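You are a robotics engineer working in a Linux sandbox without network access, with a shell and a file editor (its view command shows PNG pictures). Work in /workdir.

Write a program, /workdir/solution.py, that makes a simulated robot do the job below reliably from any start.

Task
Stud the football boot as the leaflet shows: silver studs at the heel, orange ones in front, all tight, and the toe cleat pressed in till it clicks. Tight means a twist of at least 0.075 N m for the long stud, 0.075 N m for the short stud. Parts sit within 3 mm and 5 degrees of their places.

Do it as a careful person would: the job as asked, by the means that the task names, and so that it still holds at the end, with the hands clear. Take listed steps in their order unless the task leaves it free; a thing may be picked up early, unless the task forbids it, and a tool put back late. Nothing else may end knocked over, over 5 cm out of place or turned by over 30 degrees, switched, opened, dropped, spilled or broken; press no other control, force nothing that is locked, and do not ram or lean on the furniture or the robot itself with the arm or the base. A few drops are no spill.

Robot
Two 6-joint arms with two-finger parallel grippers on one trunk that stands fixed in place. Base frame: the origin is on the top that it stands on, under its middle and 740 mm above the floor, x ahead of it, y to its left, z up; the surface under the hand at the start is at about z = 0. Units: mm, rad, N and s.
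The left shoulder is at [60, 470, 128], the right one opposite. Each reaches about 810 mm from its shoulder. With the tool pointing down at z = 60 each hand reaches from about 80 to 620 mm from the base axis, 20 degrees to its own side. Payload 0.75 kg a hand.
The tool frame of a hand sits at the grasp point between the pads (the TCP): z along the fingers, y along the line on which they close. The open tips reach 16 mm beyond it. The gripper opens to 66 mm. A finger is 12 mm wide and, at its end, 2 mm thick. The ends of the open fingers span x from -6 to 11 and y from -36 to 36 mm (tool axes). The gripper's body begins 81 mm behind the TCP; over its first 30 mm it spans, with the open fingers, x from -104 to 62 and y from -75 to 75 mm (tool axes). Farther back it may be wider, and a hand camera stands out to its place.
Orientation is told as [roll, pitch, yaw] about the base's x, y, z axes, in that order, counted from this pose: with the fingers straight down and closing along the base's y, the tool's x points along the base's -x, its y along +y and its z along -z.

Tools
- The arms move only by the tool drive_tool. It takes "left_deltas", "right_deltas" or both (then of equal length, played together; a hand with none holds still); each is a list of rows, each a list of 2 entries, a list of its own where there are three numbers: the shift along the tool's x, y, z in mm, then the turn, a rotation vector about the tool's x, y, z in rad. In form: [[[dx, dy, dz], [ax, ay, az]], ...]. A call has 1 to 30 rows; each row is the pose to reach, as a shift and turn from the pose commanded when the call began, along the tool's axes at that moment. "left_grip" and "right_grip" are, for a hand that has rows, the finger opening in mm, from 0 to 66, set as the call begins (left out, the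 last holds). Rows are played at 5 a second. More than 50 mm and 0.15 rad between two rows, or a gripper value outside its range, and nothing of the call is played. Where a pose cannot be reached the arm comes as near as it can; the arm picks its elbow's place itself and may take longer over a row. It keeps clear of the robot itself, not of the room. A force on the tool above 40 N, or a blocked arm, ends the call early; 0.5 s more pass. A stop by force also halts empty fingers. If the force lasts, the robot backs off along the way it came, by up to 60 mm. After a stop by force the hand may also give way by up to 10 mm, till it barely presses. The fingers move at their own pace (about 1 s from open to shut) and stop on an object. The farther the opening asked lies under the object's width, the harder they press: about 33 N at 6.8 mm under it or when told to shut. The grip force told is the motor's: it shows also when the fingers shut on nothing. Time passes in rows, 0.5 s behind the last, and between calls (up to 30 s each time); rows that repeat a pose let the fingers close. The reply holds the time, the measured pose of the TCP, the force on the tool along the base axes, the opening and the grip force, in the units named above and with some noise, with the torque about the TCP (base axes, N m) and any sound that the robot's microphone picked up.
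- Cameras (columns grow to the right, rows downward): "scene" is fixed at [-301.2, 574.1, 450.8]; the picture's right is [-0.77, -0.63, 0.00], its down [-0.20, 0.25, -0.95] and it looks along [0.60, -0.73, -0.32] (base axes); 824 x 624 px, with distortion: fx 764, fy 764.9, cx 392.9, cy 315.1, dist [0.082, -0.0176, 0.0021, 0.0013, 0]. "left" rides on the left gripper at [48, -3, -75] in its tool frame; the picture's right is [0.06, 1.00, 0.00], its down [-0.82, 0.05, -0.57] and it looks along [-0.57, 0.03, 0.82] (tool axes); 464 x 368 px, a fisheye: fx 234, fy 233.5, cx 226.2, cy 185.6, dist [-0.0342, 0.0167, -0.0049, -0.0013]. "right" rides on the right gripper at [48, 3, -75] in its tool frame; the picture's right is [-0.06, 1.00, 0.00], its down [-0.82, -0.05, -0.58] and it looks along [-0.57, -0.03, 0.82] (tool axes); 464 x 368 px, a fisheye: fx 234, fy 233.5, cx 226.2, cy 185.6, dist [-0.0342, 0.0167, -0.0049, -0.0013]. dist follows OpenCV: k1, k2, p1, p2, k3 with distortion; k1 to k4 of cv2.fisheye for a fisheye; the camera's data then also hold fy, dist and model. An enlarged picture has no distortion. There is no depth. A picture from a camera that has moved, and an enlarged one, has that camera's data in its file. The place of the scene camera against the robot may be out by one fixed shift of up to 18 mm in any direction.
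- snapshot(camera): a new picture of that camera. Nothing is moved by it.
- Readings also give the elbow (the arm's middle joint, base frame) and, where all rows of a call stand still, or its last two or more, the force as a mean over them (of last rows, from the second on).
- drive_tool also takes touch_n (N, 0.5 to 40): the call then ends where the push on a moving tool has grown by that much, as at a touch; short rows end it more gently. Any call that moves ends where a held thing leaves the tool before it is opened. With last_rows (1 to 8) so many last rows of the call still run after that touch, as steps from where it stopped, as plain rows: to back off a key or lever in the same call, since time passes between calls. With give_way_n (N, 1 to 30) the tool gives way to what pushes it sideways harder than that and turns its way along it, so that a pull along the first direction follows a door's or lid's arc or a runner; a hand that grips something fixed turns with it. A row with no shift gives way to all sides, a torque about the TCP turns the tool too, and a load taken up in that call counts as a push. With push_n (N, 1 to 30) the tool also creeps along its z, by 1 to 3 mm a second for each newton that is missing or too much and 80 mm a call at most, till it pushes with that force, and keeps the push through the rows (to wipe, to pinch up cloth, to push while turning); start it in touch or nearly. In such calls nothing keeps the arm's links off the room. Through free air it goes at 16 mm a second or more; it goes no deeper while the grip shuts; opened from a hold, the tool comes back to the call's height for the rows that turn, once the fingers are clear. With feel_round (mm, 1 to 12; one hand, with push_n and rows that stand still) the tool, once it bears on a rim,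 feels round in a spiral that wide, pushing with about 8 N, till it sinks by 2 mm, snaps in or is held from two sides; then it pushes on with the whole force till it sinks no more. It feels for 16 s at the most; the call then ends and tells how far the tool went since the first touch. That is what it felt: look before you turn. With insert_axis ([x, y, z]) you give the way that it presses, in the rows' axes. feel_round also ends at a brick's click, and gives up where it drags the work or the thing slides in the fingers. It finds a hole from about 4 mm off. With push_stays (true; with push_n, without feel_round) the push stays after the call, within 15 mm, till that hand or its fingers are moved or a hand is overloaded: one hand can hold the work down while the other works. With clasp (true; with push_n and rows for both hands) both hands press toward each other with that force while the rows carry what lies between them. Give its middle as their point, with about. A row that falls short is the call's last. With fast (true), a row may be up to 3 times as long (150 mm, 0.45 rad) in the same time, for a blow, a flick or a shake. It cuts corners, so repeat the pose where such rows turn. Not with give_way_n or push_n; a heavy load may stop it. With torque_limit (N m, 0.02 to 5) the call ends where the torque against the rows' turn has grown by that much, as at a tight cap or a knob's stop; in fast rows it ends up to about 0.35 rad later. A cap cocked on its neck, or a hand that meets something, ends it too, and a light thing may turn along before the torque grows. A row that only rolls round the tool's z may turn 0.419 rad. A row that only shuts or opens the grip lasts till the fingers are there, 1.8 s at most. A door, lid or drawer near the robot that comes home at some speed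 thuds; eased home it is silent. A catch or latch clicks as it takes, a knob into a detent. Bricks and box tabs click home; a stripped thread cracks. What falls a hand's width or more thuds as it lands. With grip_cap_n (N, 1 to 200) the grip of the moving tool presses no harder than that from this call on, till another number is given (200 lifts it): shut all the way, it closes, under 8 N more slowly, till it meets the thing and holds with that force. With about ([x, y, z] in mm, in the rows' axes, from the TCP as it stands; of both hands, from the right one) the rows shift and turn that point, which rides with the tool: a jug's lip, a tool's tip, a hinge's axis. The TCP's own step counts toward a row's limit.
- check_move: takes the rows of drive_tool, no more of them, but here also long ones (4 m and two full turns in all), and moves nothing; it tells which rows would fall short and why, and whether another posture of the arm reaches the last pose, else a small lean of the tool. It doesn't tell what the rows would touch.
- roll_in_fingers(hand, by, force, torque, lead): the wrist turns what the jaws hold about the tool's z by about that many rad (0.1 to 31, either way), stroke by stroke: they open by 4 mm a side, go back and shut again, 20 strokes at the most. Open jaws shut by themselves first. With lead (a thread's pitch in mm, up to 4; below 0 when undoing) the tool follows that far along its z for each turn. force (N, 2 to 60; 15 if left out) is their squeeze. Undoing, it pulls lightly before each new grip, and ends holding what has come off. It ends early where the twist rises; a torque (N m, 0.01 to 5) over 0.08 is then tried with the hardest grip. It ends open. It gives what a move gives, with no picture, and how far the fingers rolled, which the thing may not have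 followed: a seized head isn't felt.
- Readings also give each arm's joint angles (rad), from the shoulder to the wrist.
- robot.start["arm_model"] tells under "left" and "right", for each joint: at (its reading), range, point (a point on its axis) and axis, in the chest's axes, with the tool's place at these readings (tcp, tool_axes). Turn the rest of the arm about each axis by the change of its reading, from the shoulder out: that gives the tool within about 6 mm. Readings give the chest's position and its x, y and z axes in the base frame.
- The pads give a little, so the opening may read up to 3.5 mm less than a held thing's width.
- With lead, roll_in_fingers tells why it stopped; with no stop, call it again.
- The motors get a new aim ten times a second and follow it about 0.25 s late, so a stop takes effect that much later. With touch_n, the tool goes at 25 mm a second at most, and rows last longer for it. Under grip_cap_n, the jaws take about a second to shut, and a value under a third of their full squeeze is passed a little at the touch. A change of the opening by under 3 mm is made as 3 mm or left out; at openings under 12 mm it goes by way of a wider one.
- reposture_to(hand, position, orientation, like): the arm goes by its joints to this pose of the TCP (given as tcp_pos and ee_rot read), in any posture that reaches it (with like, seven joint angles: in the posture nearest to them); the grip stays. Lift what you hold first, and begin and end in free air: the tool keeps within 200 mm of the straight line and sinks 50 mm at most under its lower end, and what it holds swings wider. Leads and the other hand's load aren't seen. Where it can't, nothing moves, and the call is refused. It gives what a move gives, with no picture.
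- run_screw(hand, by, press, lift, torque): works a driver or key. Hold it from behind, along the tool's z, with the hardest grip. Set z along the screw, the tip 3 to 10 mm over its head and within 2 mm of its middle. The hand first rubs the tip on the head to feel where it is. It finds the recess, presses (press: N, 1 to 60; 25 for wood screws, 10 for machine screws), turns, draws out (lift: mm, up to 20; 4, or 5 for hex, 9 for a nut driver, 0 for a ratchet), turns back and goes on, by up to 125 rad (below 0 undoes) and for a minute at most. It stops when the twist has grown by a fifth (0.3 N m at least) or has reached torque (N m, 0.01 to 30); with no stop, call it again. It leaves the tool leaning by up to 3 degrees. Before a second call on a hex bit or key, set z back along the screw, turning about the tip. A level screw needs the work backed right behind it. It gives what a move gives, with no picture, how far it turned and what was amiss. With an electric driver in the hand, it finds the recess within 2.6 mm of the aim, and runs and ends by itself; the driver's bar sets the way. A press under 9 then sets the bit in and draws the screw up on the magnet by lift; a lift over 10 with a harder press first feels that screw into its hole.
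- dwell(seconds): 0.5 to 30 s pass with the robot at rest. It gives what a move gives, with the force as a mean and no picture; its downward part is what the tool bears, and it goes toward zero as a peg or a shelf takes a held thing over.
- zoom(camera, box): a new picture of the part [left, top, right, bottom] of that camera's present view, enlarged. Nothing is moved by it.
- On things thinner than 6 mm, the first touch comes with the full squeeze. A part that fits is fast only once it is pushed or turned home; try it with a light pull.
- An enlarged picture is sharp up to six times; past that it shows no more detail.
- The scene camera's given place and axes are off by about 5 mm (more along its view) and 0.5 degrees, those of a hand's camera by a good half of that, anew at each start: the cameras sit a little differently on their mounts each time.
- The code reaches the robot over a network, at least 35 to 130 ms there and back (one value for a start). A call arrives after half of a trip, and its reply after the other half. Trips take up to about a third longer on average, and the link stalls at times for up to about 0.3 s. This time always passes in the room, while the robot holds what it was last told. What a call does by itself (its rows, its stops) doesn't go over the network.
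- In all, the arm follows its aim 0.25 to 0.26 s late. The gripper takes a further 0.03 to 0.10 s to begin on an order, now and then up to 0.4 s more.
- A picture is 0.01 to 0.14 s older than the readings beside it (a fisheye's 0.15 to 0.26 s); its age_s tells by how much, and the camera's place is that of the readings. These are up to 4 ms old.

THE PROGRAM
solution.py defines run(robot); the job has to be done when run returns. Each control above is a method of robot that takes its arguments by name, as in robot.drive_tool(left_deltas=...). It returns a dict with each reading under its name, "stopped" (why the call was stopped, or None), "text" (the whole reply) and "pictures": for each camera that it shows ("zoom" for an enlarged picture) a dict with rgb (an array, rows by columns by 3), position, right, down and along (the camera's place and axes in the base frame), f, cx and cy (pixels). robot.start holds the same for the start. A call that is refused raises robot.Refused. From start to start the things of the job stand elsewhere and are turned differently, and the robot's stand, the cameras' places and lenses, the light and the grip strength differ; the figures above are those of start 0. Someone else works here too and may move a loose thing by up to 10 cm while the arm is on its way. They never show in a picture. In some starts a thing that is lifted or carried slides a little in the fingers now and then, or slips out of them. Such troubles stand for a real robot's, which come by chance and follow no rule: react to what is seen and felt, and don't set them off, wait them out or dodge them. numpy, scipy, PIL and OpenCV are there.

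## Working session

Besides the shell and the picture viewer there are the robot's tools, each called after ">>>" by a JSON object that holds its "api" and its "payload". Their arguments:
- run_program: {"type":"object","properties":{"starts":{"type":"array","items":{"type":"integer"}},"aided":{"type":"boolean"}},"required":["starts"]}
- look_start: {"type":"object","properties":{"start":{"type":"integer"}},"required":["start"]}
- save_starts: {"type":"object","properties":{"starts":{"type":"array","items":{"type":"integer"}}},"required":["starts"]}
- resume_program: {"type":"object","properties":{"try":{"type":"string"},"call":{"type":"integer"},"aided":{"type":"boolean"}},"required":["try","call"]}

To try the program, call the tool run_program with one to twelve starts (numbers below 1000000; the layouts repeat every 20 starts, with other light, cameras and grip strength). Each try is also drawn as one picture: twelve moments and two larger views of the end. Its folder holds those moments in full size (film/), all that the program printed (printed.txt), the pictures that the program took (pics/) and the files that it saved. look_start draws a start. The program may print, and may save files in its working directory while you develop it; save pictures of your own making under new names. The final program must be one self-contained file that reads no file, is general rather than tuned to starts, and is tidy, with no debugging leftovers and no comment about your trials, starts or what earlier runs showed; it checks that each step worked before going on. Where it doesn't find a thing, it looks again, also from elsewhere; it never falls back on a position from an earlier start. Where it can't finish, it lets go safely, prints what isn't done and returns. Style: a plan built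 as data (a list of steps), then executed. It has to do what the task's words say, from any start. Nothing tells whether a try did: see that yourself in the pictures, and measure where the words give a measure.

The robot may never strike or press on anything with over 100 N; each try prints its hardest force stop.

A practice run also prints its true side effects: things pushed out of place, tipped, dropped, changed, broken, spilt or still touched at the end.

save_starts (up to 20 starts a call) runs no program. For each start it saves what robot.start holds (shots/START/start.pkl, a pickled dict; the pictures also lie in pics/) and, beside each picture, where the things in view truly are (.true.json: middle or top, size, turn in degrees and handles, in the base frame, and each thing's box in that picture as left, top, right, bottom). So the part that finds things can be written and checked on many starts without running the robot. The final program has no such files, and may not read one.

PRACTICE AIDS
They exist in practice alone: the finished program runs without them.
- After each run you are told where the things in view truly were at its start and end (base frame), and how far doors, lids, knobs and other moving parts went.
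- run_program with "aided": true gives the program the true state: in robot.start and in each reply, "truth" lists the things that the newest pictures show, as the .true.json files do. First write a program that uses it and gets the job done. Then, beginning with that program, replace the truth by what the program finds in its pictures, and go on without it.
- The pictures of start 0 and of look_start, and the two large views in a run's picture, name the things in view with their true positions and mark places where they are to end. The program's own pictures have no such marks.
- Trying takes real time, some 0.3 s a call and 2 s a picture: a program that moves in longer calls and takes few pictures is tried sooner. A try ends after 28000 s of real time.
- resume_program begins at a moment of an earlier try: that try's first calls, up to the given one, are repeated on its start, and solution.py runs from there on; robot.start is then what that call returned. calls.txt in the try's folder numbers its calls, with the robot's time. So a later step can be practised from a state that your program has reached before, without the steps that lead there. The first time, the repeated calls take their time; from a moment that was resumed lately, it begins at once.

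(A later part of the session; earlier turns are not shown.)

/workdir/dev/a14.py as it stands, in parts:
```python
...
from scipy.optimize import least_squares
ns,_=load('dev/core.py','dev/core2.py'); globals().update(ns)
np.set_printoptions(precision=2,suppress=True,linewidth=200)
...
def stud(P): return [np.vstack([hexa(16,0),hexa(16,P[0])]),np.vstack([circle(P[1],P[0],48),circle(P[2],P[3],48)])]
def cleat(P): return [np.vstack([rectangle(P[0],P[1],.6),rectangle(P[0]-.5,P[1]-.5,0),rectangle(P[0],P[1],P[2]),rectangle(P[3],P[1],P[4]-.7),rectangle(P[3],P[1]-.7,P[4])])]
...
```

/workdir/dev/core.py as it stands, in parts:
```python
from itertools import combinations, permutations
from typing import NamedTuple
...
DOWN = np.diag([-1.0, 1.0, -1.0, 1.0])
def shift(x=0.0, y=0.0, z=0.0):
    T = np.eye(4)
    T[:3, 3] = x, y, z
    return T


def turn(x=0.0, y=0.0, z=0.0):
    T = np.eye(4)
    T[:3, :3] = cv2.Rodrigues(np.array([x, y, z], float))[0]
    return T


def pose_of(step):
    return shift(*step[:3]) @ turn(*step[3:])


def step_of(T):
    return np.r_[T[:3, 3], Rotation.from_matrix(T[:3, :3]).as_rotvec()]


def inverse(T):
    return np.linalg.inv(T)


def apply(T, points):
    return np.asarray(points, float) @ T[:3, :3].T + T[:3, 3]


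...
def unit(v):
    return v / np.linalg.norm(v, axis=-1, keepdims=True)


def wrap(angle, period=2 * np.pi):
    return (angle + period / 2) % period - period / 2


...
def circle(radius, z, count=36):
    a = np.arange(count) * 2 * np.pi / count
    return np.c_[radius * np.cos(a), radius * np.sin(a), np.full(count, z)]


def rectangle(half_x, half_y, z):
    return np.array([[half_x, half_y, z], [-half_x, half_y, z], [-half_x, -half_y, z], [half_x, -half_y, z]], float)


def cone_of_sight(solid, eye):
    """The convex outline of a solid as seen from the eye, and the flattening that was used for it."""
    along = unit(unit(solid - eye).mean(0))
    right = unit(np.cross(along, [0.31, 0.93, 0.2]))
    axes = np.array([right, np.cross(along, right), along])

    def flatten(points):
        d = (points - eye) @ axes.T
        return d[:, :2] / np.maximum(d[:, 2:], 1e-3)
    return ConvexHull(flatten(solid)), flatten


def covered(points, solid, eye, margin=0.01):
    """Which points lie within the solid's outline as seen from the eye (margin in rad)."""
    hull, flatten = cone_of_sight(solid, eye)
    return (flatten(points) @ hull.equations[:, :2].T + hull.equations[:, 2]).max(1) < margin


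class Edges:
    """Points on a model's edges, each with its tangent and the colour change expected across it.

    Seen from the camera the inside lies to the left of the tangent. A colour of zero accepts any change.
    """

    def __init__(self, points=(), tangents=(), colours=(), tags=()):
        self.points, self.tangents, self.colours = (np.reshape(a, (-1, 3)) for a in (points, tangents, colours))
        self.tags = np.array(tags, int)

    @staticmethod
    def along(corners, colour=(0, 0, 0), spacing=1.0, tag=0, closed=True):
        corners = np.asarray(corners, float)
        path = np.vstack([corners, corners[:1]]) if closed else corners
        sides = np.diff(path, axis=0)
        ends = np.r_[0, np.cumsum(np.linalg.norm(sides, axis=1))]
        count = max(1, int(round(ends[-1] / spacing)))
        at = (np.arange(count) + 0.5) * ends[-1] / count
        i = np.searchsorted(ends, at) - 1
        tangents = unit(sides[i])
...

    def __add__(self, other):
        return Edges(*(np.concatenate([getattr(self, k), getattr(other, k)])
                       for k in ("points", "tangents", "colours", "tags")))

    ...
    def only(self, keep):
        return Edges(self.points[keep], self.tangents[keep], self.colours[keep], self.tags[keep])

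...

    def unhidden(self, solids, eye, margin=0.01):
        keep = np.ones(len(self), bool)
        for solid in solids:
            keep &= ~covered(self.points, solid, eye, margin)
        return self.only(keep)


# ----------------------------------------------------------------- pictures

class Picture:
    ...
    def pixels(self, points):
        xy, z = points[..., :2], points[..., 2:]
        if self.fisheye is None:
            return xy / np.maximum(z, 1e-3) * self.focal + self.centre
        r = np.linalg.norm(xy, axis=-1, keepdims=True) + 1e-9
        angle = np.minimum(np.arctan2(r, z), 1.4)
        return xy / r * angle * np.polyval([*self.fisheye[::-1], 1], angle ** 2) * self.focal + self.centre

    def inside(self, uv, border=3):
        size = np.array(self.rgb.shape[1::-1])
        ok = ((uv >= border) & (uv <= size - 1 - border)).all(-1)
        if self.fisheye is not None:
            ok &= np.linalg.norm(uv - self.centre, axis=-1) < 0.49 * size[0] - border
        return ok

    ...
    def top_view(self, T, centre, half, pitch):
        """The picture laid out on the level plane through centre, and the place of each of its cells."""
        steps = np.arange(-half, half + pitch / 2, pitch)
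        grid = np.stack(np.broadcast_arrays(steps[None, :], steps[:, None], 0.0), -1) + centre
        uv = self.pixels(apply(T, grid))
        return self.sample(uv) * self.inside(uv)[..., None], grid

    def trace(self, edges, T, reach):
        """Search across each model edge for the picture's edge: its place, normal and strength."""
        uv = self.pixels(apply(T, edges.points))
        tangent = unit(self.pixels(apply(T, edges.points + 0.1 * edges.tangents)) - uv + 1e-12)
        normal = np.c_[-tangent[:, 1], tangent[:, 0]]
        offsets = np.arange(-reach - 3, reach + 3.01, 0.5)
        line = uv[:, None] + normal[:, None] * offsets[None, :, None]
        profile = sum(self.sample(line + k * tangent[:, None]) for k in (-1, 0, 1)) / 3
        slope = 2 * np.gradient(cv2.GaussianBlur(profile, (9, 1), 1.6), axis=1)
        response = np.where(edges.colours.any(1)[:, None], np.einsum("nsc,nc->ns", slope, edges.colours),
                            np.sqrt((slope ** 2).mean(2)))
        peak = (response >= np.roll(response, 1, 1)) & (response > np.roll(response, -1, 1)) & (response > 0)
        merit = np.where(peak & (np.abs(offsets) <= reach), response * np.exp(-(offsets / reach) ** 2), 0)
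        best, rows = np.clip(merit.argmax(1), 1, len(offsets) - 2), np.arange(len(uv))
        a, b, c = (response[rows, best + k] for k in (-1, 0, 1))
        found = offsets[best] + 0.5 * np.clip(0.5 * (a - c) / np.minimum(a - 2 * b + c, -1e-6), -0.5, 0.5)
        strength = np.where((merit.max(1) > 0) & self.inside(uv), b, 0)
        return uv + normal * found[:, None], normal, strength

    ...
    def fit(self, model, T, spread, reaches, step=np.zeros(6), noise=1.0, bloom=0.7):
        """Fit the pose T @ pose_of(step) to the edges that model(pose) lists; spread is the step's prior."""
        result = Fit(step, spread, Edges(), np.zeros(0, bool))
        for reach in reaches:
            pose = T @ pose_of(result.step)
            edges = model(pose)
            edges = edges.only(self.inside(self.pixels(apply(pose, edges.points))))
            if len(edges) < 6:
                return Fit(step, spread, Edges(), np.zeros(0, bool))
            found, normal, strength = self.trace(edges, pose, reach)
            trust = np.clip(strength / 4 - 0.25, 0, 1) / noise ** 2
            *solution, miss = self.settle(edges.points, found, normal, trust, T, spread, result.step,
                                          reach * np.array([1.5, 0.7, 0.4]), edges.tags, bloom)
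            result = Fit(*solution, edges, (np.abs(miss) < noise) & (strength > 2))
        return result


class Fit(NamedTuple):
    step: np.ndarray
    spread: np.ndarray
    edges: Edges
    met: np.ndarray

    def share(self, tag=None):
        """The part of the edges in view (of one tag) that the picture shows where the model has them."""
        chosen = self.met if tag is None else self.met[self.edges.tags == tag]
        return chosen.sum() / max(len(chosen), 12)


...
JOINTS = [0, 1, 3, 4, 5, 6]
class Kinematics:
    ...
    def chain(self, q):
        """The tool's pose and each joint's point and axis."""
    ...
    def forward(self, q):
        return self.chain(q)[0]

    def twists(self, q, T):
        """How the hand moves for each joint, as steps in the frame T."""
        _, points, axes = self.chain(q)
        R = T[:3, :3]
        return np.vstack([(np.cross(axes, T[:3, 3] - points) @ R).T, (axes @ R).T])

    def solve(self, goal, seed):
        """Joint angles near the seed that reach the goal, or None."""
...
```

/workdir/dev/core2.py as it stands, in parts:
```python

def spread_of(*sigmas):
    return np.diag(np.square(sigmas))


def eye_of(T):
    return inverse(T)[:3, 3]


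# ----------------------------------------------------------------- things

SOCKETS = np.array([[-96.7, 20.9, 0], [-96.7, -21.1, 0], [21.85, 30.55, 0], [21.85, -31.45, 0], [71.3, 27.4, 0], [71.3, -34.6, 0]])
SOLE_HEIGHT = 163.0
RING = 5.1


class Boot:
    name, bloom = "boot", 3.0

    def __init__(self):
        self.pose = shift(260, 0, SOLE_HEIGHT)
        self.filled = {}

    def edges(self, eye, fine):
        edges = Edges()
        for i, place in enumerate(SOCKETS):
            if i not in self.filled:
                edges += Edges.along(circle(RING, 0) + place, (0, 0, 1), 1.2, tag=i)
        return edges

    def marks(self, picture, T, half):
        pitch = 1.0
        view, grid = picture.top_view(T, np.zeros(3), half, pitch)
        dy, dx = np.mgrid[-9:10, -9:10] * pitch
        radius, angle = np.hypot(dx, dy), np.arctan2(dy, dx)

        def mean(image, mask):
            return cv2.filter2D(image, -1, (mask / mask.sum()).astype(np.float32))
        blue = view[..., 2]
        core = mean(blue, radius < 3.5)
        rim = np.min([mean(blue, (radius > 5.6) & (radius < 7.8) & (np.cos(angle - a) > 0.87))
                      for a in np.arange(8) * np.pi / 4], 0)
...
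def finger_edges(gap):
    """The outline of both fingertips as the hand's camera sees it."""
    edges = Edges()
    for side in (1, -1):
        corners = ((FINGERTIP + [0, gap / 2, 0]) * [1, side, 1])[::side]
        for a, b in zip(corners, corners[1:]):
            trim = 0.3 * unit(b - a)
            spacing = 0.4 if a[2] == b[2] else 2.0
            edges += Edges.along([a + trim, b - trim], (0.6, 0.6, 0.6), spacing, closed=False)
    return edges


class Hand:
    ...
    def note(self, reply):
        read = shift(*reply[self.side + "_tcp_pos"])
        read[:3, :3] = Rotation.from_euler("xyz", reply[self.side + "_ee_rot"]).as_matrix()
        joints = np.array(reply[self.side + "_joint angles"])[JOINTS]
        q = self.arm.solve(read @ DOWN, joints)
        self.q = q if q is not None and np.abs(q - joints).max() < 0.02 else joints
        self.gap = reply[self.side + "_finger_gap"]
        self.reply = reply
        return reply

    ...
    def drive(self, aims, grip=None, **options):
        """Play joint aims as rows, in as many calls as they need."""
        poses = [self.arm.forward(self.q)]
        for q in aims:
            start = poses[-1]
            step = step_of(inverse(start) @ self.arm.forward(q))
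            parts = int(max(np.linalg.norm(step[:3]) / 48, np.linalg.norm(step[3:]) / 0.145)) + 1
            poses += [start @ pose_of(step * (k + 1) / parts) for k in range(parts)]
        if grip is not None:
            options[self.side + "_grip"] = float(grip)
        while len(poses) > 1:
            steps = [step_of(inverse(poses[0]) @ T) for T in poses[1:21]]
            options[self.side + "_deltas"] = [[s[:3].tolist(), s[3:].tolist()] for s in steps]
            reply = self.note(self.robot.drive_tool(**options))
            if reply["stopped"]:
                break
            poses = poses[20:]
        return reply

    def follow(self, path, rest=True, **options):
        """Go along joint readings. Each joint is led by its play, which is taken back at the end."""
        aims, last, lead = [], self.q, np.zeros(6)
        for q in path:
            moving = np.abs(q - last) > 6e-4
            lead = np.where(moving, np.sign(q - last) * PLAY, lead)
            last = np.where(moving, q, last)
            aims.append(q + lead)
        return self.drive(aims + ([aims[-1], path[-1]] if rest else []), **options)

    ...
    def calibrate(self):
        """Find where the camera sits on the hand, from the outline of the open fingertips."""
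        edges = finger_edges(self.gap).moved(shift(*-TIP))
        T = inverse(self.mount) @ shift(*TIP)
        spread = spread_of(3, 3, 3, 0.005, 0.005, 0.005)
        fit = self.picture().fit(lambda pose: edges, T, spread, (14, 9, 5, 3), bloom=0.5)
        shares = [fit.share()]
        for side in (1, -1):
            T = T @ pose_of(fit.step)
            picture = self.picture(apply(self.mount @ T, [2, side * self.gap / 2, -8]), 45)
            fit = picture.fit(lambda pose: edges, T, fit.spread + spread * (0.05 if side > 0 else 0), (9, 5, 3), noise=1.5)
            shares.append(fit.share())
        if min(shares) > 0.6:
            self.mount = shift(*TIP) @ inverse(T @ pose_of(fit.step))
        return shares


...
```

View /workdir/pics/m.png

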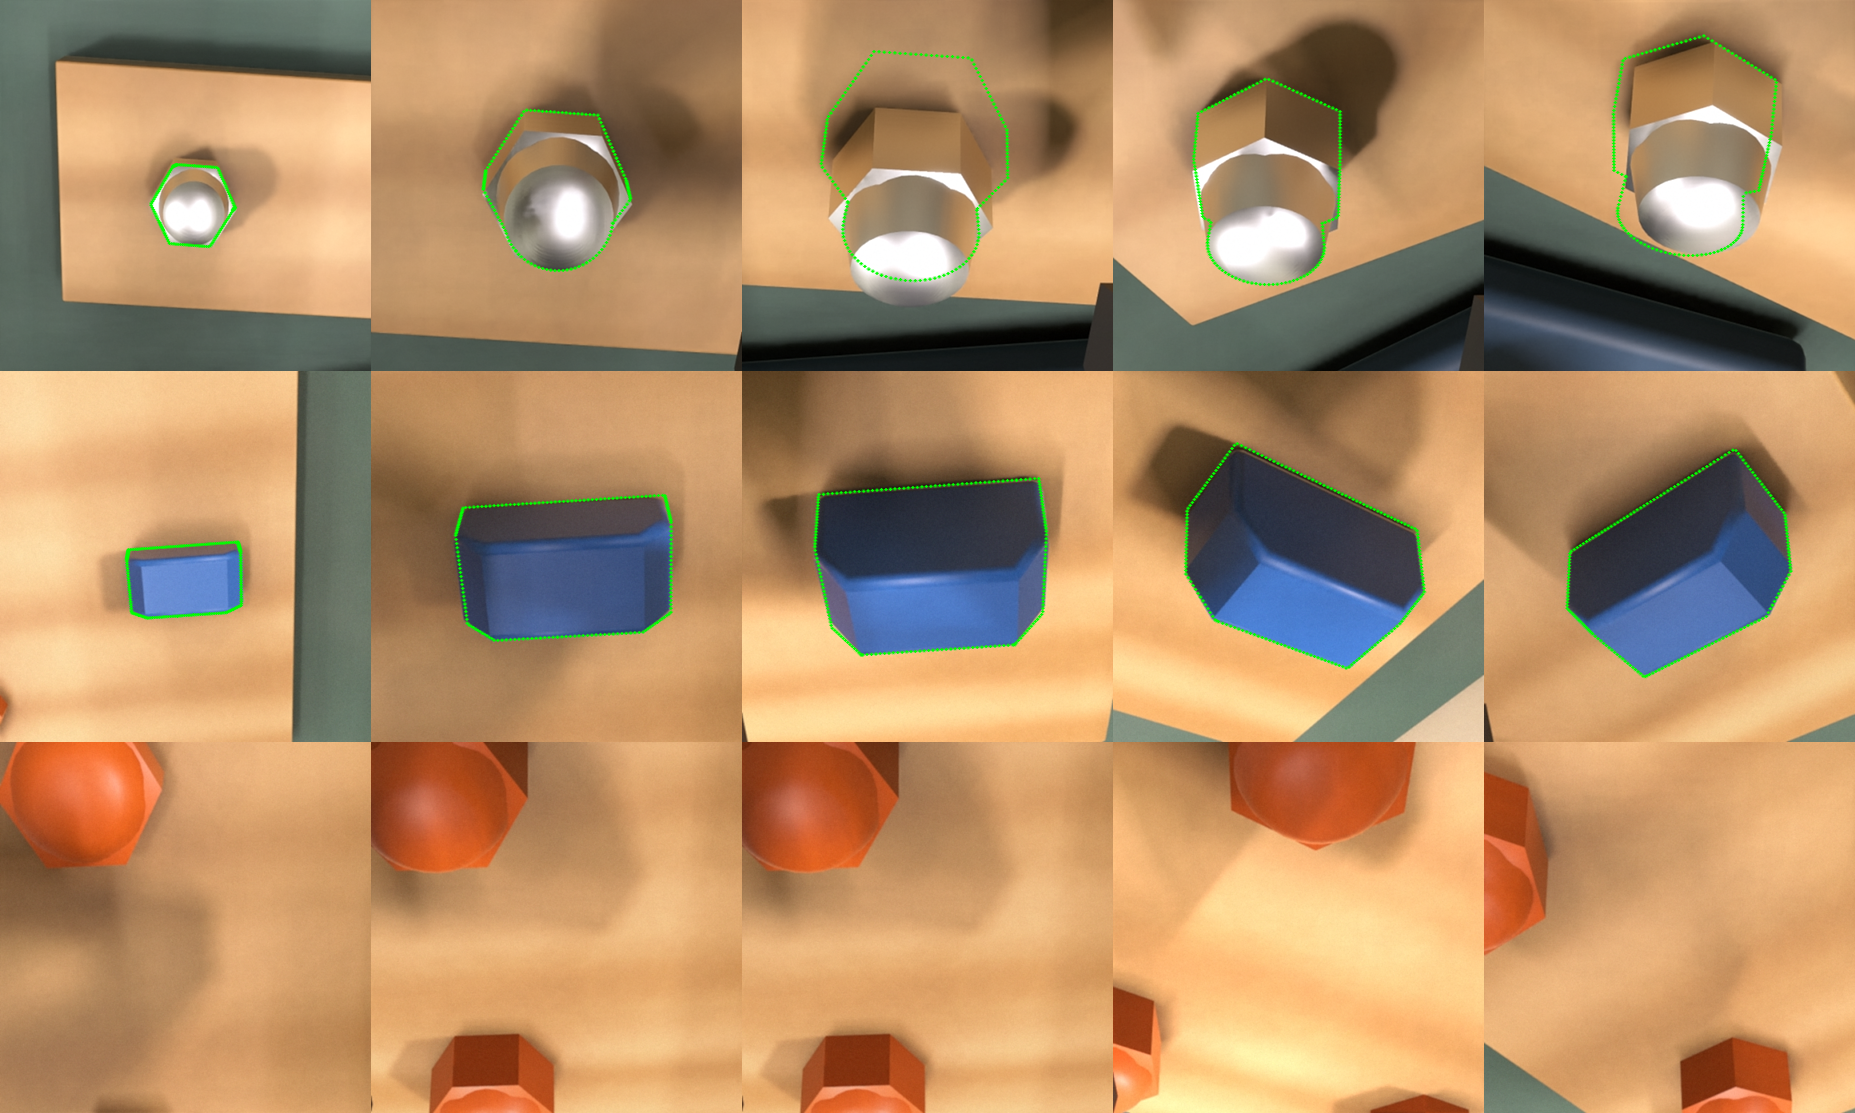

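```bash
cd /workdir && df -h . | tail -1 && mkdir -p src && python3 - <<'E'
s=open('dev/core.py').read()
a=s.index('def cone_of_sight'); b=s.index('class Edges')
s=s[:a]+'''def spread_of(*sigmas):
    return np.diag(np.square(sigmas))


def eye_of(T):
    return inverse(T)[:3, 3]


class Solid:
    """A convex body."""

    def __init__(self, *points):
        hull = ConvexHull(np.vstack(points))
        self.points = hull.points[hull.vertices]
        self.planes = np.unique(hull.equations.round(5), axis=0)

    def moved(self, T):
        solid = copy(self)
        solid.points, solid.planes = apply(T, self.points), self.planes @ inverse(T)
        return solid

    def heights(self, points):
        return points @ self.planes[:, :3].T + self.planes[:, 3]

    def distance(self, points):
        return self.heights(points).max(-1)

    def hides(self, points, eye, margin):
        rate = (eye - points) @ self.planes[:, :3].T + 1e-9
        crossing = (margin - self.heights(points)) / rate
        return np.where(rate < 0, crossing, 0).max(1) < np.where(rate > 0, crossing, 1).min(1)

    def outline(self, eye):
        along = unit(unit(self.points - eye).mean(0))
        right = unit(np.cross(along, [0.31, 0.93, 0.2]))
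        seen = (self.points - eye) @ np.array([right, np.cross(along, right), along]).T
        return self.points[ConvexHull(seen[:, :2] / np.maximum(seen[:, 2:], 1e-3)).vertices[::-1]]


'''+s[b:]
a=s.index('    @staticmethod\n    def outline(solid'); b=s.index('    def __add__')
s=s[:a]+s[b:]
s=s.replace('''    def unhidden(self, solids, eye, margin=0.01):
        keep = np.ones(len(self), bool)
        for solid in solids:
            keep &= ~covered(self.points, solid, eye, margin)''','''    def unhidden(self, solids, eye, margin):
        keep = np.ones(len(self), bool)
        for solid in solids:
            keep &= ~solid.hides(self.points, eye, margin)''')
s=s.replace('from itertools','from copy import copy\nfrom itertools')
s=s.replace('''    def trace(self, edges, T, reach):
        """Search across each model edge for the picture's edge: its place, normal and strength."""
        uv = self.pixels(apply(T, edges.points))
        tangent = unit(self.pixels(apply(T, edges.points + 0.1 * edges.tangents)) - uv + 1e-12)
        normal = np.c_[-tangent[:, 1], tangent[:, 0]]
''','''    def in_view(self, edges, T):
        return edges.only(self.inside(self.pixels(apply(T, edges.points))))

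    def project(self, edges, T):
        uv = self.pixels(apply(T, edges.points))
        tangent = unit(self.pixels(apply(T, edges.points + 0.1 * edges.tangents)) - uv + 1e-12)
        return uv, tangent, np.c_[-tangent[:, 1], tangent[:, 0]]

    def search(self, edges, T, spread, stride):
        """Try the steps that the prior allows, stride px apart, for the one that lays the edges best on the picture."""
        edges = self.in_view(edges, T)
        if len(edges) < 6:
            return np.zeros(6)
        edges = edges.only(slice(None, None, len(edges) // 200 + 1))
        uv, _, normals = self.project(edges, T)
        root = np.linalg.cholesky(spread + 1e-12 * np.eye(6))
        moves = np.array([self.pixels(apply(T @ pose_of(0.01 * step), edges.points)) - uv for step in root.T]) * 100
        modes, sizes, _ = np.linalg.svd(moves.reshape(6, -1) / np.sqrt(len(uv)), full_matrices=False)
        counts = np.minimum(3 * sizes[:4] / stride, (28, 28, 6, 2)).astype(int)
        grid = np.stack(np.meshgrid(*[np.arange(-n, n + 1) * stride / size for n, size in zip(counts, sizes)]), -1)
        tries = grid.reshape(-1, 4) @ modes[:, :4].T
        tries = tries[np.linalg.norm(tries, axis=1) < 3.5].astype(np.float32)
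        smooth = cv2.GaussianBlur(self.rgb, (0, 0), 0.7 * stride)
        slopes = np.stack([np.gradient(smooth, axis=1), np.gradient(smooth, axis=0)], -1) * 2 * stride
        score = -0.004 * len(uv) * (tries ** 2).sum(1)
        for place, normal, colour, move in zip(uv, normals, edges.colours, moves.transpose(1, 0, 2)):
            u, v = np.clip(np.rint(place + tries @ move).astype(int), 0, np.array(smooth.shape[1::-1]) - 1).T
            change = slopes[v, u] @ normal
            response = change @ colour if colour.any() else np.sqrt((change ** 2).mean(1))
            score += np.tanh(np.maximum(response, -3) / 12)
        return root @ tries[score.argmax()]

    def trace(self, edges, T, reach):
        """Search across each model edge for the picture's edge: its place, normal and strength."""
        uv, tangent, normal = self.project(edges, T)
''')
s=s.replace('''            edges = model(pose)
            edges = edges.only(self.inside(self.pixels(apply(pose, edges.points))))
''','''            edges = self.in_view(model(pose), pose)
''')
s=s.replace('''class Fit(NamedTuple):''','''    def match(self, model, T, spread, bloom=0.7):
        """Search widely, then fit."""
        enlarged = self.fisheye is None
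        step = self.search(model(T), T, spread, 3.5 if enlarged else 1.5)
        return self.fit(model, T, spread, (7, 4, 3) if enlarged else (4, 2.5, 2), step, 1.5 if enlarged else 0.8, bloom)


class Fit(NamedTuple):''').replace('''        return result


    def match''','''        return result

    def match''')
open('src/1_core.py','w').write(s)
E
cat > src/2_things.py <<'E'


# ----------------------------------------------------------------- things

class Shape:
    """A stud or the cleat. Its frame lies under the middle of its head, z up; the shank reaches below."""

    def __init__(self, solids, shank, grips, colour=(0, 0, 0), creases=()):
        self.solids, self.shank, self.grips, self.colour, self.creases = solids, shank, grips, colour, creases
        self.depth = -shank.points[:, 2].min()

    def edges(self, eye):
        edges = sum((Edges.along(solid.outline(eye), self.colour, 0.6) for solid in self.solids), Edges())
        edges = edges.only(np.array([~solid.hides(edges.points, 2 * edges.points - eye, -0.1)
                                     for solid in self.solids]).all(0))
        for corners in self.creases:
            edges += Edges.along(corners, spacing=0.6, tag=1, closed=len(corners) > 2)
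        return edges.unhidden(self.solids, eye, -0.1)


def hexagon(z):
    return circle(16 / np.sqrt(3), z, 6)


HEX_GRIPS = [(k * np.pi / 3, 16.0) for k in range(6)]
THREAD = Solid(circle(2.5, 0, 8), circle(2.5, -7, 8))
LONG_STUD = Shape([Solid(hexagon(0), hexagon(8)), Solid(circle(7.7, 8), circle(6.2, 17))], THREAD, HEX_GRIPS,
                  creases=[hexagon(8), circle(6.2, 17), *np.stack([hexagon(0), hexagon(8)], 1)])
SHORT_STUD = Shape([Solid(hexagon(0), hexagon(8)), Solid(circle(7.7, 8), circle(6.8, 13))], THREAD, HEX_GRIPS,
                   colour=(-0.7, 1, 0))
CLEAT = Shape([Solid(rectangle(11.8, 5.1, 0), rectangle(12.25, 5.55, 0.6), rectangle(12.25, 5.55, 9.6),
                     rectangle(8.6, 5.55, 14.3), rectangle(8.6, 4.9, 15))],
              Solid(rectangle(9, 3.5, 0), rectangle(9, 3.5, -5)),
              [(k * np.pi / 2, 24.5 if k % 2 else 11.1) for k in range(4)], colour=(0.7, 0, -0.7))

# Places on the boot: x toward the toe, z = 0 on top of the sockets.
SOCKETS = np.array([[-96.7, 20.9, 0], [-96.7, -21.1, 0], [21.85, 30.55, 0], [21.85, -31.45, 0],
                    [71.3, 27.4, 0], [71.3, -34.6, 0]])
SLOT = shift(111.1, -6.6, -2.9) @ turn(0, 0, np.pi / 2)
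SOLE = -8.2
BOOT_HEIGHT = 163.0


class Boot:
    CONES = [Solid(circle(9, 0) + place, circle(13.2, SOLE) + place) for place in SOCKETS]
    HEEL = [[-137, 12], [-125, 30], [-100, 39], [-10, 42], [-10, -39], [-100, -41], [-125, -30], [-137, -12]]
    FRONT = [[-20, 41], [35, 50], [65, 49], [100, 37], [125, 20], [138, -6], [125, -32], [100, -47], [65, -54],
             [20, -49], [-20, -38]]
    BODY = [Solid(*[np.c_[half, np.full(len(half), z)] for z in (SOLE, -BOOT_HEIGHT)]) for half in (HEEL, FRONT)]
    SOLIDS = BODY + CONES + [Solid(rectangle(130, 60, 20 - BOOT_HEIGHT), rectangle(130, 60, -BOOT_HEIGHT))]
    bloom = 1.5

    def __init__(self):
        self.pose = shift(260, 0, BOOT_HEIGHT)

    def edges(self, eye):
        edges = Edges.along(apply(SLOT, rectangle(11.7, 5.7, 0)), (-0.6, -0.6, -0.6), 1.5, tag=2)
        edges += Edges.along(apply(SLOT, rectangle(10.65, 4.65, 0)), (0.6, 0.6, 0.6), 1.5, tag=3)
        for place, cone in zip(SOCKETS, self.CONES):
            spacing = np.linalg.norm(eye - place) / 110
            edges += Edges.along(circle(5.1, 0) + place, (0, 0, 1), spacing)
            edges += Edges.along(cone.outline(eye), (0.7, 0, -1), 1.5 * spacing, tag=1)
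        return edges.unhidden(self.CONES, eye, -0.1)

    @staticmethod
    def marks(picture, T):
        """Places on the sole's level that look like an empty socket or an orange stud."""
        view, grid = picture.top_view(T, np.zeros(3), 330, 1.0)
        dy, dx = np.mgrid[-9:10, -9:10]
        radius, angle = np.hypot(dx, dy), np.arctan2(dy, dx)

        def mean(image, mask):
            return cv2.filter2D(image, -1, (mask / mask.sum()).astype(np.float32))
        blue = view[..., 2]
        core = mean(blue, radius < 3.5)
        rim = np.min([mean(blue, (radius > 5.6) & (radius < 7.8) & (np.cos(angle - a) > 0.87))
                      for a in np.arange(8) * np.pi / 4], 0)
        score = np.maximum((rim - core) / (rim + core + 30), cv2.GaussianBlur(orange(view).astype(np.float32), (0, 0), 6))
        peaks = (score == cv2.dilate(score, np.ones((15, 15)))) & (score > 0.33)
        return grid[peaks][np.argsort(-score[peaks])[:12]]

    def guesses(self, picture, T):
        """Where the boot may be: lists of points on it and of the points on the old level that they appear at."""
        marks = self.marks(picture, T)
        seen, model = marks[:, 0] + 1j * marks[:, 1], SOCKETS[:, 0] + 1j * SOCKETS[:, 1]
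        found = {}
        for s0, s1 in permutations(seen, 2):
            for m0, m1 in combinations(model, 2):
                factor = (s1 - s0) / (m1 - m0)
                apart = np.abs((factor * (model - m0) + s0)[:, None] - seen)
                near = apart.min(1) < 8
                if 0.82 < abs(factor) < 1.2 and near.sum() >= 3:
                    key = tuple(np.flatnonzero(near)), tuple(apart.argmin(1)[near])
                    found[key] = (1 - (apart.min(1)[near] / 9) ** 2).sum()
        return [(SOCKETS[list(i)], marks[list(j)]) for i, j in sorted(found, key=found.get, reverse=True)[:4]]


BLOCK_TOP = 20.0
BLOCKS = {"left": (np.array([0.0, 215.0, 0.0]), 60.0, 25.0), "right": (np.array([-10.0, -232.5, 0.0]), 80.0, 47.5)}


class Kit:
    """The mat with its two wooden blocks."""

    SOLIDS = [Solid(rectangle(x, y, 0) + middle, rectangle(x, y, BLOCK_TOP) + middle) for middle, x, y in BLOCKS.values()]
    SOLIDS.append(Solid(rectangle(120, 300, 0), rectangle(120, 300, 6)))
    bloom = 0.7

    def __init__(self):
        self.pose = shift(270, 0, 0)

    def edges(self, eye):
        middle, half_x, half_y = BLOCKS["left" if eye[1] > 0 else "right"]
        mat = Edges.along(rectangle(120, 300, 6), (1, 0, 0), 8.0, tag=1)
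        turned_away = np.cross(mat.tangents, eye - mat.points)[:, 2] > 0
        return (Edges.along(rectangle(half_x, half_y, BLOCK_TOP) + middle, (-1, 0, 0), 3.0)
                + mat.only(turned_away & (np.linalg.norm(mat.points - middle, axis=1) < 200)))

    def guesses(self, picture, T):
        middle, half_x, half_y = BLOCKS["left" if eye_of(T)[1] > 0 else "right"]
        view, grid = picture.top_view(T, middle + [0, 0, BLOCK_TOP], 300, 2.0)
        warmth = np.clip((view[..., 0] - view[..., 1]) / (view.sum(2) + 60) / 0.06, -1, 1)
        dy, dx = np.mgrid[-52:53, -52:53] * 2.0
        best = (0.0,)
        for angle in np.radians(np.arange(-40, 41, 4)):
            along, across = dx * np.cos(angle) + dy * np.sin(angle), dy * np.cos(angle) - dx * np.sin(angle)
            out = np.maximum(np.abs(along) - half_x, np.abs(across) - half_y)
            wood, mat = (out < 0) & (out > -14), (out > 0) & (out < 14)
            score = cv2.filter2D(warmth, -1, (wood / wood.sum() - mat / mat.sum()).astype(np.float32) / 2,
                                 borderType=cv2.BORDER_CONSTANT)
            best = max(best, (score.max(), angle, score.argmax()))
        if best[0] < 0.45:
            return []
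        corners = rectangle(half_x, half_y, 0)
        return [(corners + middle + [0, 0, BLOCK_TOP],
                 apply(turn(0, 0, best[1]), corners) + grid.reshape(-1, 3)[best[2]])]


def orange(rgb):
    return rgb[..., 0] > 1.8 * rgb[..., 1] + 15


class Part:
    """A loose part, the thing or hand that holds it, and its seat on the boot."""

    def __init__(self, name, shape, kit, hole):
        self.name, self.shape = name, shape
        self.holder, self.local = kit, shift(*hole, BLOCK_TOP)
        self.seat = None

    @property
    def pose(self):
        return self.holder.pose @ self.local

    def solids(self):
        return [solid.moved(self.pose) for solid in self.shape.solids]
E
cat > src/3_hands.py <<'E'


# ----------------------------------------------------------------- hands

class Setback(Exception):
    """A check failed; the step has to be taken up again."""


TIP = np.array([0.0, 0.0, 16.0])
FINGERTIP = np.array([[12.2, 12.9, -9], [7.3, 1.55, 16], [7.3, -0.1, 16], [-2.7, -0.1, 16], [-11.8, 2.4, -9]])
PAD_MIDDLE = 2.3
PLAY = np.array([2.0, 15.0, 8.0, 3.5, 5.0, 2.5]) * 1e-3
STILL = [[0.0, 0.0, 0.0], [0.0, 0.0, 0.0]]
WRIST = np.array([0.0, 0.0, -200.0])
REACH = 597.0


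def finger_solids(gap):
    sections = ((16, (-2.7, 7.3), (0, 1.6)), (-9, (-11.8, 12.2), (1.5, 13)), (-45, (-27, 27), (2, 22)),
                (-67, (-21, 21), (3, 22)))
    return [Solid([[x, side * (gap / 2 + y), z] for z, xs, ys in sections for x in xs for y in ys]) for side in (1, -1)]


def finger_edges(gap):
    """The outline of both fingertips as the hand's camera sees it."""
    edges = Edges()
    for side in (1, -1):
        corners = ((FINGERTIP + [0, gap / 2, 0]) * [1, side, 1])[::side]
        for a, b in zip(corners, corners[1:]):
            trim = 0.3 * unit(b - a)
            edges += Edges.along([a + trim, b - trim], (0.6, 0.6, 0.6), 0.4 if a[2] == b[2] else 2.0, closed=False)
    return edges


def box_points(*spans):
    axes = [np.linspace(low, high, int((high - low) / 14) + 2) for low, high in spans]
    return np.stack(np.meshgrid(*axes), -1).reshape(-1, 3)


HAND_BODY = np.vstack([box_points((-12, 12), (-30, 30), (-25, -9)), box_points((-27, 27), (-42, 42), (-67, -45)),
                       box_points((-31, 31), (-75, 75), (-111, -67)), box_points((30, 62), (-12, 12), (-111, -71)),
                       box_points((-118, -40), (-22, 22), (-145, -95)), box_points((-40, 40), (-40, 40), (-230, -111))])


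class Hand:
    def __init__(self, robot, side):
        self.robot, self.side = robot, side
        self.arm = Kinematics(robot.start, side)
        self.shoulder = self.arm.points[1]
        self.bias = np.zeros(12)
        self.note(robot.start)
        self.last_seen = self.q
        self.aim = self.arm.forward(self.q)
        self.lens = Picture(robot.start["pictures"][side])
        self.mount = inverse(self.aim) @ self.lens.read_pose
        self.calibrated = False

    def note(self, reply):
        read = shift(*reply[self.side + "_tcp_pos"])
        read[:3, :3] = Rotation.from_euler("xyz", reply[self.side + "_ee_rot"]).as_matrix()
        joints = np.array(reply[self.side + "_joint angles"])[JOINTS]
        q = self.arm.solve(read @ DOWN, joints)
        self.q = q if q is not None and np.abs(q - joints).max() < 0.02 else joints
        self.gap = reply[self.side + "_finger_gap"]
        self.reply = reply

    @property
    def offset(self):
        return self.bias[:6] + self.bias[6:]

    @property
    def pose(self):
        return self.arm.forward(self.q + self.offset)

    def joints_for(self, pose, seed):
        q = self.arm.solve(pose, seed + self.offset)
        return None if q is None else q - self.offset

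    def stretch(self, pose):
        return np.linalg.norm(apply(pose, WRIST) - self.shoulder)

    def posture(self, pose, margin=0.12):
        """Joint readings for a pose in the arm's usual posture, or None where it is out of range."""
        if self.stretch(pose) > REACH + 4:
            return None
        toward, home = apply(pose, WRIST) - self.shoulder, self.arm.home[:3, 3] - self.shoulder
        seed = self.arm.zero.copy()
        seed[0] += wrap(np.arctan2(toward[1], toward[0]) - np.arctan2(home[1], home[0])) * self.arm.axes[0, 2]
        seed[1:5] = 0.2, 1.3, 0.0, 1.6
        T, _, axes = self.arm.chain(seed)
        seed[5] += Rotation.from_matrix(pose[:3, :3] @ T[:3, :3].T).as_rotvec() @ axes[5]
        q = self.joints_for(pose, seed)
        if q is None:
            return None
        q[5] = wrap(q[5])
        within = (q > self.arm.limits[:, 0] + margin) & (q < self.arm.limits[:, 1] - margin)
        return q if within.all() and q[4] > 0.35 and q[2] > 0.35 else None

    def drawn_in(self, pose):
        """The pose, shifted level toward the shoulder as far as the arm's length demands."""
        arm = apply(pose, WRIST) - self.shoulder
        over = np.linalg.norm(arm[:2]) - np.sqrt(max(REACH ** 2 - arm[2] ** 2, 0))
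        return shift(*-unit(arm[:2]) * max(over, 0)) @ pose

    def send(self, rows, grip=None, **options):
        """One call of the drive. The rows count from the commanded pose, which is kept track of."""
        options[self.side + "_deltas"] = rows
        if grip is not None:
            options[self.side + "_grip"] = float(grip)
        self.note(self.robot.drive_tool(**options))
        self.aim = self.aim @ pose_of(np.ravel(rows[-1]))
        if self.reply["stopped"] or "push_n" in options:
            self.aim = self.arm.forward(self.q)
        return self.reply["stopped"]

    def grip(self, opening, rows=2):
        self.send([STILL] * rows, opening)

    def drive(self, aims, **options):
        """Play joint aims as rows, in as many calls as they need."""
        poses = [self.aim]
        for q in aims:
            start = poses[-1]
            step = step_of(inverse(start) @ self.arm.forward(q))
            parts = int(max(np.linalg.norm(step[:3]) / 48, np.linalg.norm(step[3:]) / 0.145)) + 1
            poses += [start @ pose_of(step * (k + 1) / parts) for k in range(parts)]
        for first in range(1, len(poses), 30):
            steps = [step_of(inverse(self.aim) @ pose) for pose in poses[first:first + 30]]
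            stopped = self.send([step.reshape(2, 3).tolist() for step in steps], **options)
            if stopped:
                raise Setback(stopped)

    def follow(self, path, free=True, **options):
        """Go along joint readings. Each joint is led by its play, which is taken back at the end."""
        aims, last, lead = [], self.q, np.zeros(6)
        for q in path:
            moving = np.abs(q - last) > 6e-4
            lead = np.where(moving, np.sign(q - last) * PLAY, lead)
            last = np.where(moving, q, last)
            aims.append(q + lead)
        self.drive(aims + [aims[-1], path[-1]], **options)
        if free:
            miss = self.q - path[-1]
            self.aim = self.arm.forward(path[-1] + np.where(np.abs(miss) > 2 * PLAY, 0.8, 0.3) * miss)

    def line(self, goal, stride=25.0, seed=None):
        path = [self.q if seed is None else seed]
        start = self.arm.forward(path[0] + self.offset)
        step = step_of(inverse(start) @ goal)
        count = int(max(np.linalg.norm(step[:3]) / stride, np.linalg.norm(step[3:]) / 0.1)) + 1
        for k in range(1, count + 1):
            path.append(self.joints_for(start @ pose_of(step * k / count), path[-1]))
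            if path[-1] is None or (path[-1] < self.arm.limits[:, 0]).any() or (path[-1] > self.arm.limits[:, 1]).any():
                raise Setback("a pose is out of reach")
        return path[1:]

    def move(self, goal, stride=25.0, **options):
        self.follow(self.line(goal, stride), **options)

    def miss(self, goal):
        return apply(self.pose, TIP) - apply(goal, TIP)

    def settle(self, goal, within):
        """Move, and correct by the readings till the fingertips are that near."""
        for _ in range(4):
            self.move(goal, 12.0)
            if np.linalg.norm(self.miss(goal)) < within:
                break

    def roll(self, to, rate=0.41, wait=2, sink=0.0, **options):
        """Turn only the wrist's last joint, after some rows of waiting for the fingers."""
        angle = to - self.q[5] - step_of(inverse(self.arm.forward(self.q)) @ self.aim)[5]
        count = min(int(abs(angle) / rate) + 1, 30 - wait)
        rows = [[[0.0, 0.0, sink * k / count], [0.0, 0.0, angle * k / count]] for k in range(1, count + 1)]
        before = self.aim
        stopped = self.send([STILL] * wait + rows, **options)
        if stopped:
            self.aim = before @ turn(0, 0, step_of(inverse(before) @ self.aim)[5])
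        return stopped

    def picture(self, around=None, size=45):
        """A picture of the hand's camera, enlarged around a point of the tool frame if one is given."""
        if around is None:
            return Picture(self.robot.snapshot(camera=self.side)["pictures"][self.side])
        centre = self.lens.pixels(apply(inverse(self.mount), around))
        u, v = np.clip(centre, size, np.array(self.lens.rgb.shape[1::-1]) - size).astype(int).tolist()
        box = [u - size, v - size, u + size, v + size]
        return Picture(self.robot.zoom(camera=self.side, box=box)["pictures"]["zoom"])

    def calibrate(self):
        """Find where the camera sits on the hand, from the outline of the open fingertips."""
        edges = finger_edges(self.gap).moved(shift(*-TIP))
        T = inverse(self.mount) @ shift(*TIP)
        spread = spread_of(3, 3, 3, 0.005, 0.005, 0.005)
        fit = self.picture().match(lambda pose: edges, T, spread, 0.5)
        shares = [fit.share()]
        for side in (1, -1):
            T = T @ pose_of(fit.step)
            picture = self.picture(apply(self.mount @ T, [2, side * self.gap / 2, -8]))
            fit = picture.fit(lambda pose: edges, T, fit.spread + spread * 0.05 * (side > 0), (9, 5, 3), noise=1.5)
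            shares.append(fit.share())
        if min(shares) > 0.7:
            self.mount = shift(*TIP) @ inverse(T @ pose_of(fit.step))
            self.calibrated = True


# ----------------------------------------------------------------- what is where

class World:
    """The parts, and a Kalman filter over each arm's joint offsets (lasting and passing) and the boot's and kit's pose."""

    PASSING = np.array([0.004, 0.008, 0.008, 0.008, 0.008, 0.008])

    def __init__(self, robot):
        self.left, self.right = self.hands = Hand(robot, "left"), Hand(robot, "right")
        self.boot, self.kit = self.things = Boot(), Kit()
        self.states = {self.left: slice(0, 12), self.right: slice(12, 24), self.boot: slice(24, 30), self.kit: slice(30, 36)}
        arm = [0.015, 0.025, 0.025, 0.04, 0.04, 0.04, *self.PASSING]
        self.spread = spread_of(*arm, *arm, 0, 0, 1.5, 0.02, 0.02, 0, 0, 0, 0.3, 0.002, 0.002, 0)
        self.parts = [Part("silver stud", LONG_STUD, self.kit, (x, 215)) for x in (-30, 30)]
        self.parts += [Part("orange stud", SHORT_STUD, self.kit, (x, y)) for y in (-260, -205) for x in (-10, 45)]
        self.parts += [Part("toe cleat", CLEAT, self.kit, (-65, -232.5))]
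        self.found = set()

    def held(self, hand):
        return next((part for part in self.parts if part.holder is hand), None)

    def loosen(self, thing, shift_mm, turn_rad, tilt=0.1):
        state = self.states[thing]
        tilt *= thing is self.boot
        self.spread[state, state] += spread_of(shift_mm, shift_mm, tilt * min(shift_mm, 10), tilt * min(turn_rad, 0.1),
                                               tilt * min(turn_rad, 0.1), turn_rad)

    def age(self, hand):
        travel = np.abs(hand.q - hand.last_seen) @ [1, 1, 1, 0.5, 0.5, 0.15]
        keep = np.exp(-travel / 0.8 - 0.01)
        passing = slice(self.states[hand].start + 6, self.states[hand].stop)
        hand.bias[6:] *= keep
        self.spread[passing] *= keep
        self.spread[:, passing] *= keep
        self.spread[passing, passing] += spread_of(*self.PASSING) * (1 - keep ** 2)
        hand.last_seen = hand.q

    def predict(self, hand, thing):
        """The thing's pose before the hand's camera, its covariance, and how it depends on the filter's state."""
        H = np.zeros((6, 36))
        H[:, self.states[thing]] = np.eye(6)
        H[:, self.states[hand]] = np.tile(-hand.arm.twists(hand.q + hand.offset, thing.pose), 2)
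        return inverse(hand.pose @ hand.mount) @ thing.pose, H @ self.spread @ H.T, H

    def absorb(self, hand, thing, fit):
        T, S, H = self.predict(hand, thing)
        seen = T @ pose_of(fit.step)
        gain = self.spread @ H.T @ np.linalg.inv(S)
        self.spread = self.spread - gain @ (S - fit.spread) @ gain.T
        for _ in range(3):
            change = gain @ step_of(inverse(self.predict(hand, thing)[0]) @ seen)
            for each in self.hands:
                each.bias += change[self.states[each]]
            for each in self.things:
                each.pose = each.pose @ pose_of(change[self.states[each]])

    def visible(self, hand, thing):
        """The model of a thing's edges, less those that the fingers or other things hide."""
        to_camera = inverse(hand.pose @ hand.mount)
        near = [solid.moved(inverse(hand.mount)) for solid in finger_solids(hand.gap)]
        near += [solid.moved(to_camera) for part in self.parts if part.holder is hand for solid in part.solids()]
        if thing is self.kit and self.boot in self.found:
            near += [solid.moved(to_camera @ self.boot.pose) for solid in Boot.BODY]
        own = [solid.moved(part.local) for part in self.parts if part.holder is thing
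               for solid in part.shape.solids + [part.shape.shank]]

        def model(pose):
            edges = thing.edges(eye_of(pose)).unhidden(own, eye_of(pose), 1.5)
            return edges.moved(pose).unhidden(near, np.zeros(3), 0.8).moved(inverse(pose))
        return model

    def track(self, hand, thing, picture, least=0.6):
        """Correct the thing's place and the arm's offsets by a picture; False if it is not where it was."""
        self.age(hand)
        T, S, _ = self.predict(hand, thing)
        fit = picture.match(self.visible(hand, thing), T, S, thing.bloom)
        if fit.share() < least or fit.met.sum() < 15:
            return False
        self.absorb(hand, thing, fit)
        return True

    def find(self, hand, thing, picture):
        """Look for the thing anywhere in a picture."""
        self.age(hand)
        old_pose, old_spread = thing.pose, self.spread.copy()
        old_view = self.predict(hand, thing)[0]
        self.loosen(thing, 40, 0.3)
        best = (35, None)
        for points, seen in thing.guesses(picture, old_view):
            a, b = (p[:, 0] + 1j * p[:, 1] for p in (points, seen))
            angle = np.angle(np.vdot(a - a.mean(), b - b.mean()))
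            thing.pose = old_pose @ shift(*seen.mean(0)) @ turn(0, 0, angle) @ shift(*-points.mean(0))
            T, S, _ = self.predict(hand, thing)
            step, rough, _ = picture.settle(np.repeat(points, 2, 0), np.repeat(picture.pixels(apply(old_view, seen)), 2, 0),
                                            np.tile(np.eye(2), (len(points), 1)), 0.05, T, S, np.zeros(6), (50, 20, 10))
            model = self.visible(hand, thing)
            start = T @ pose_of(step)
            step = step_of(pose_of(step) @ pose_of(picture.search(model(start), start, rough, 1.5)))
            fit = picture.fit(model, T, S, (4, 3, 2.5, 2), step, 0.8, thing.bloom)
            merit = fit.met.sum() - (~fit.met).sum()
            if fit.share() > 0.7 and merit > best[0]:
                best = merit, thing.pose, fit
        if best[1] is None:
            thing.pose, self.spread = old_pose, old_spread
            return False
        thing.pose = best[1]
        self.absorb(hand, thing, best[2])
        self.found.add(thing)
        return True

    def measure(self, hand, part, picture, spread):
        """Fit a part to an enlarged picture. Gives its pose in its holder's frame, and the share of edges met."""
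        fingers = [solid.moved(inverse(hand.mount)) for solid in finger_solids(hand.gap)]

        def model(pose):
            return part.shape.edges(eye_of(pose)).moved(pose).unhidden(fingers, np.zeros(3), 0.4).moved(inverse(pose))
        fit = picture.match(model, inverse(hand.pose @ hand.mount) @ part.pose, spread)
        return part.local @ pose_of(fit.step), fit.share()

    def clearance(self, pose, but=None):
        """How far the hand's body stays from everything else."""
        points = apply(pose, HAND_BODY)
        gaps = [points[:, 2].min() - 6]
        for thing in self.things:
            local = apply(inverse(thing.pose), points)
            gaps += [solid.distance(local).min() for solid in thing.SOLIDS]
        gaps += [solid.distance(points).min() for part in self.parts
                 if part is not but and part.holder not in self.hands for solid in part.solids()]
        return min(gaps)
E
python3 - <<'E'
src=''.join(open('/workdir/src/'+f).read() for f in ('1_core.py','2_things.py','3_hands.py'))
ns={}; exec(src,ns); print(len(ns['HAND_BODY']))
E
```

```text
/dev/vda        252G  2.1G   80G   3% /
1247
```

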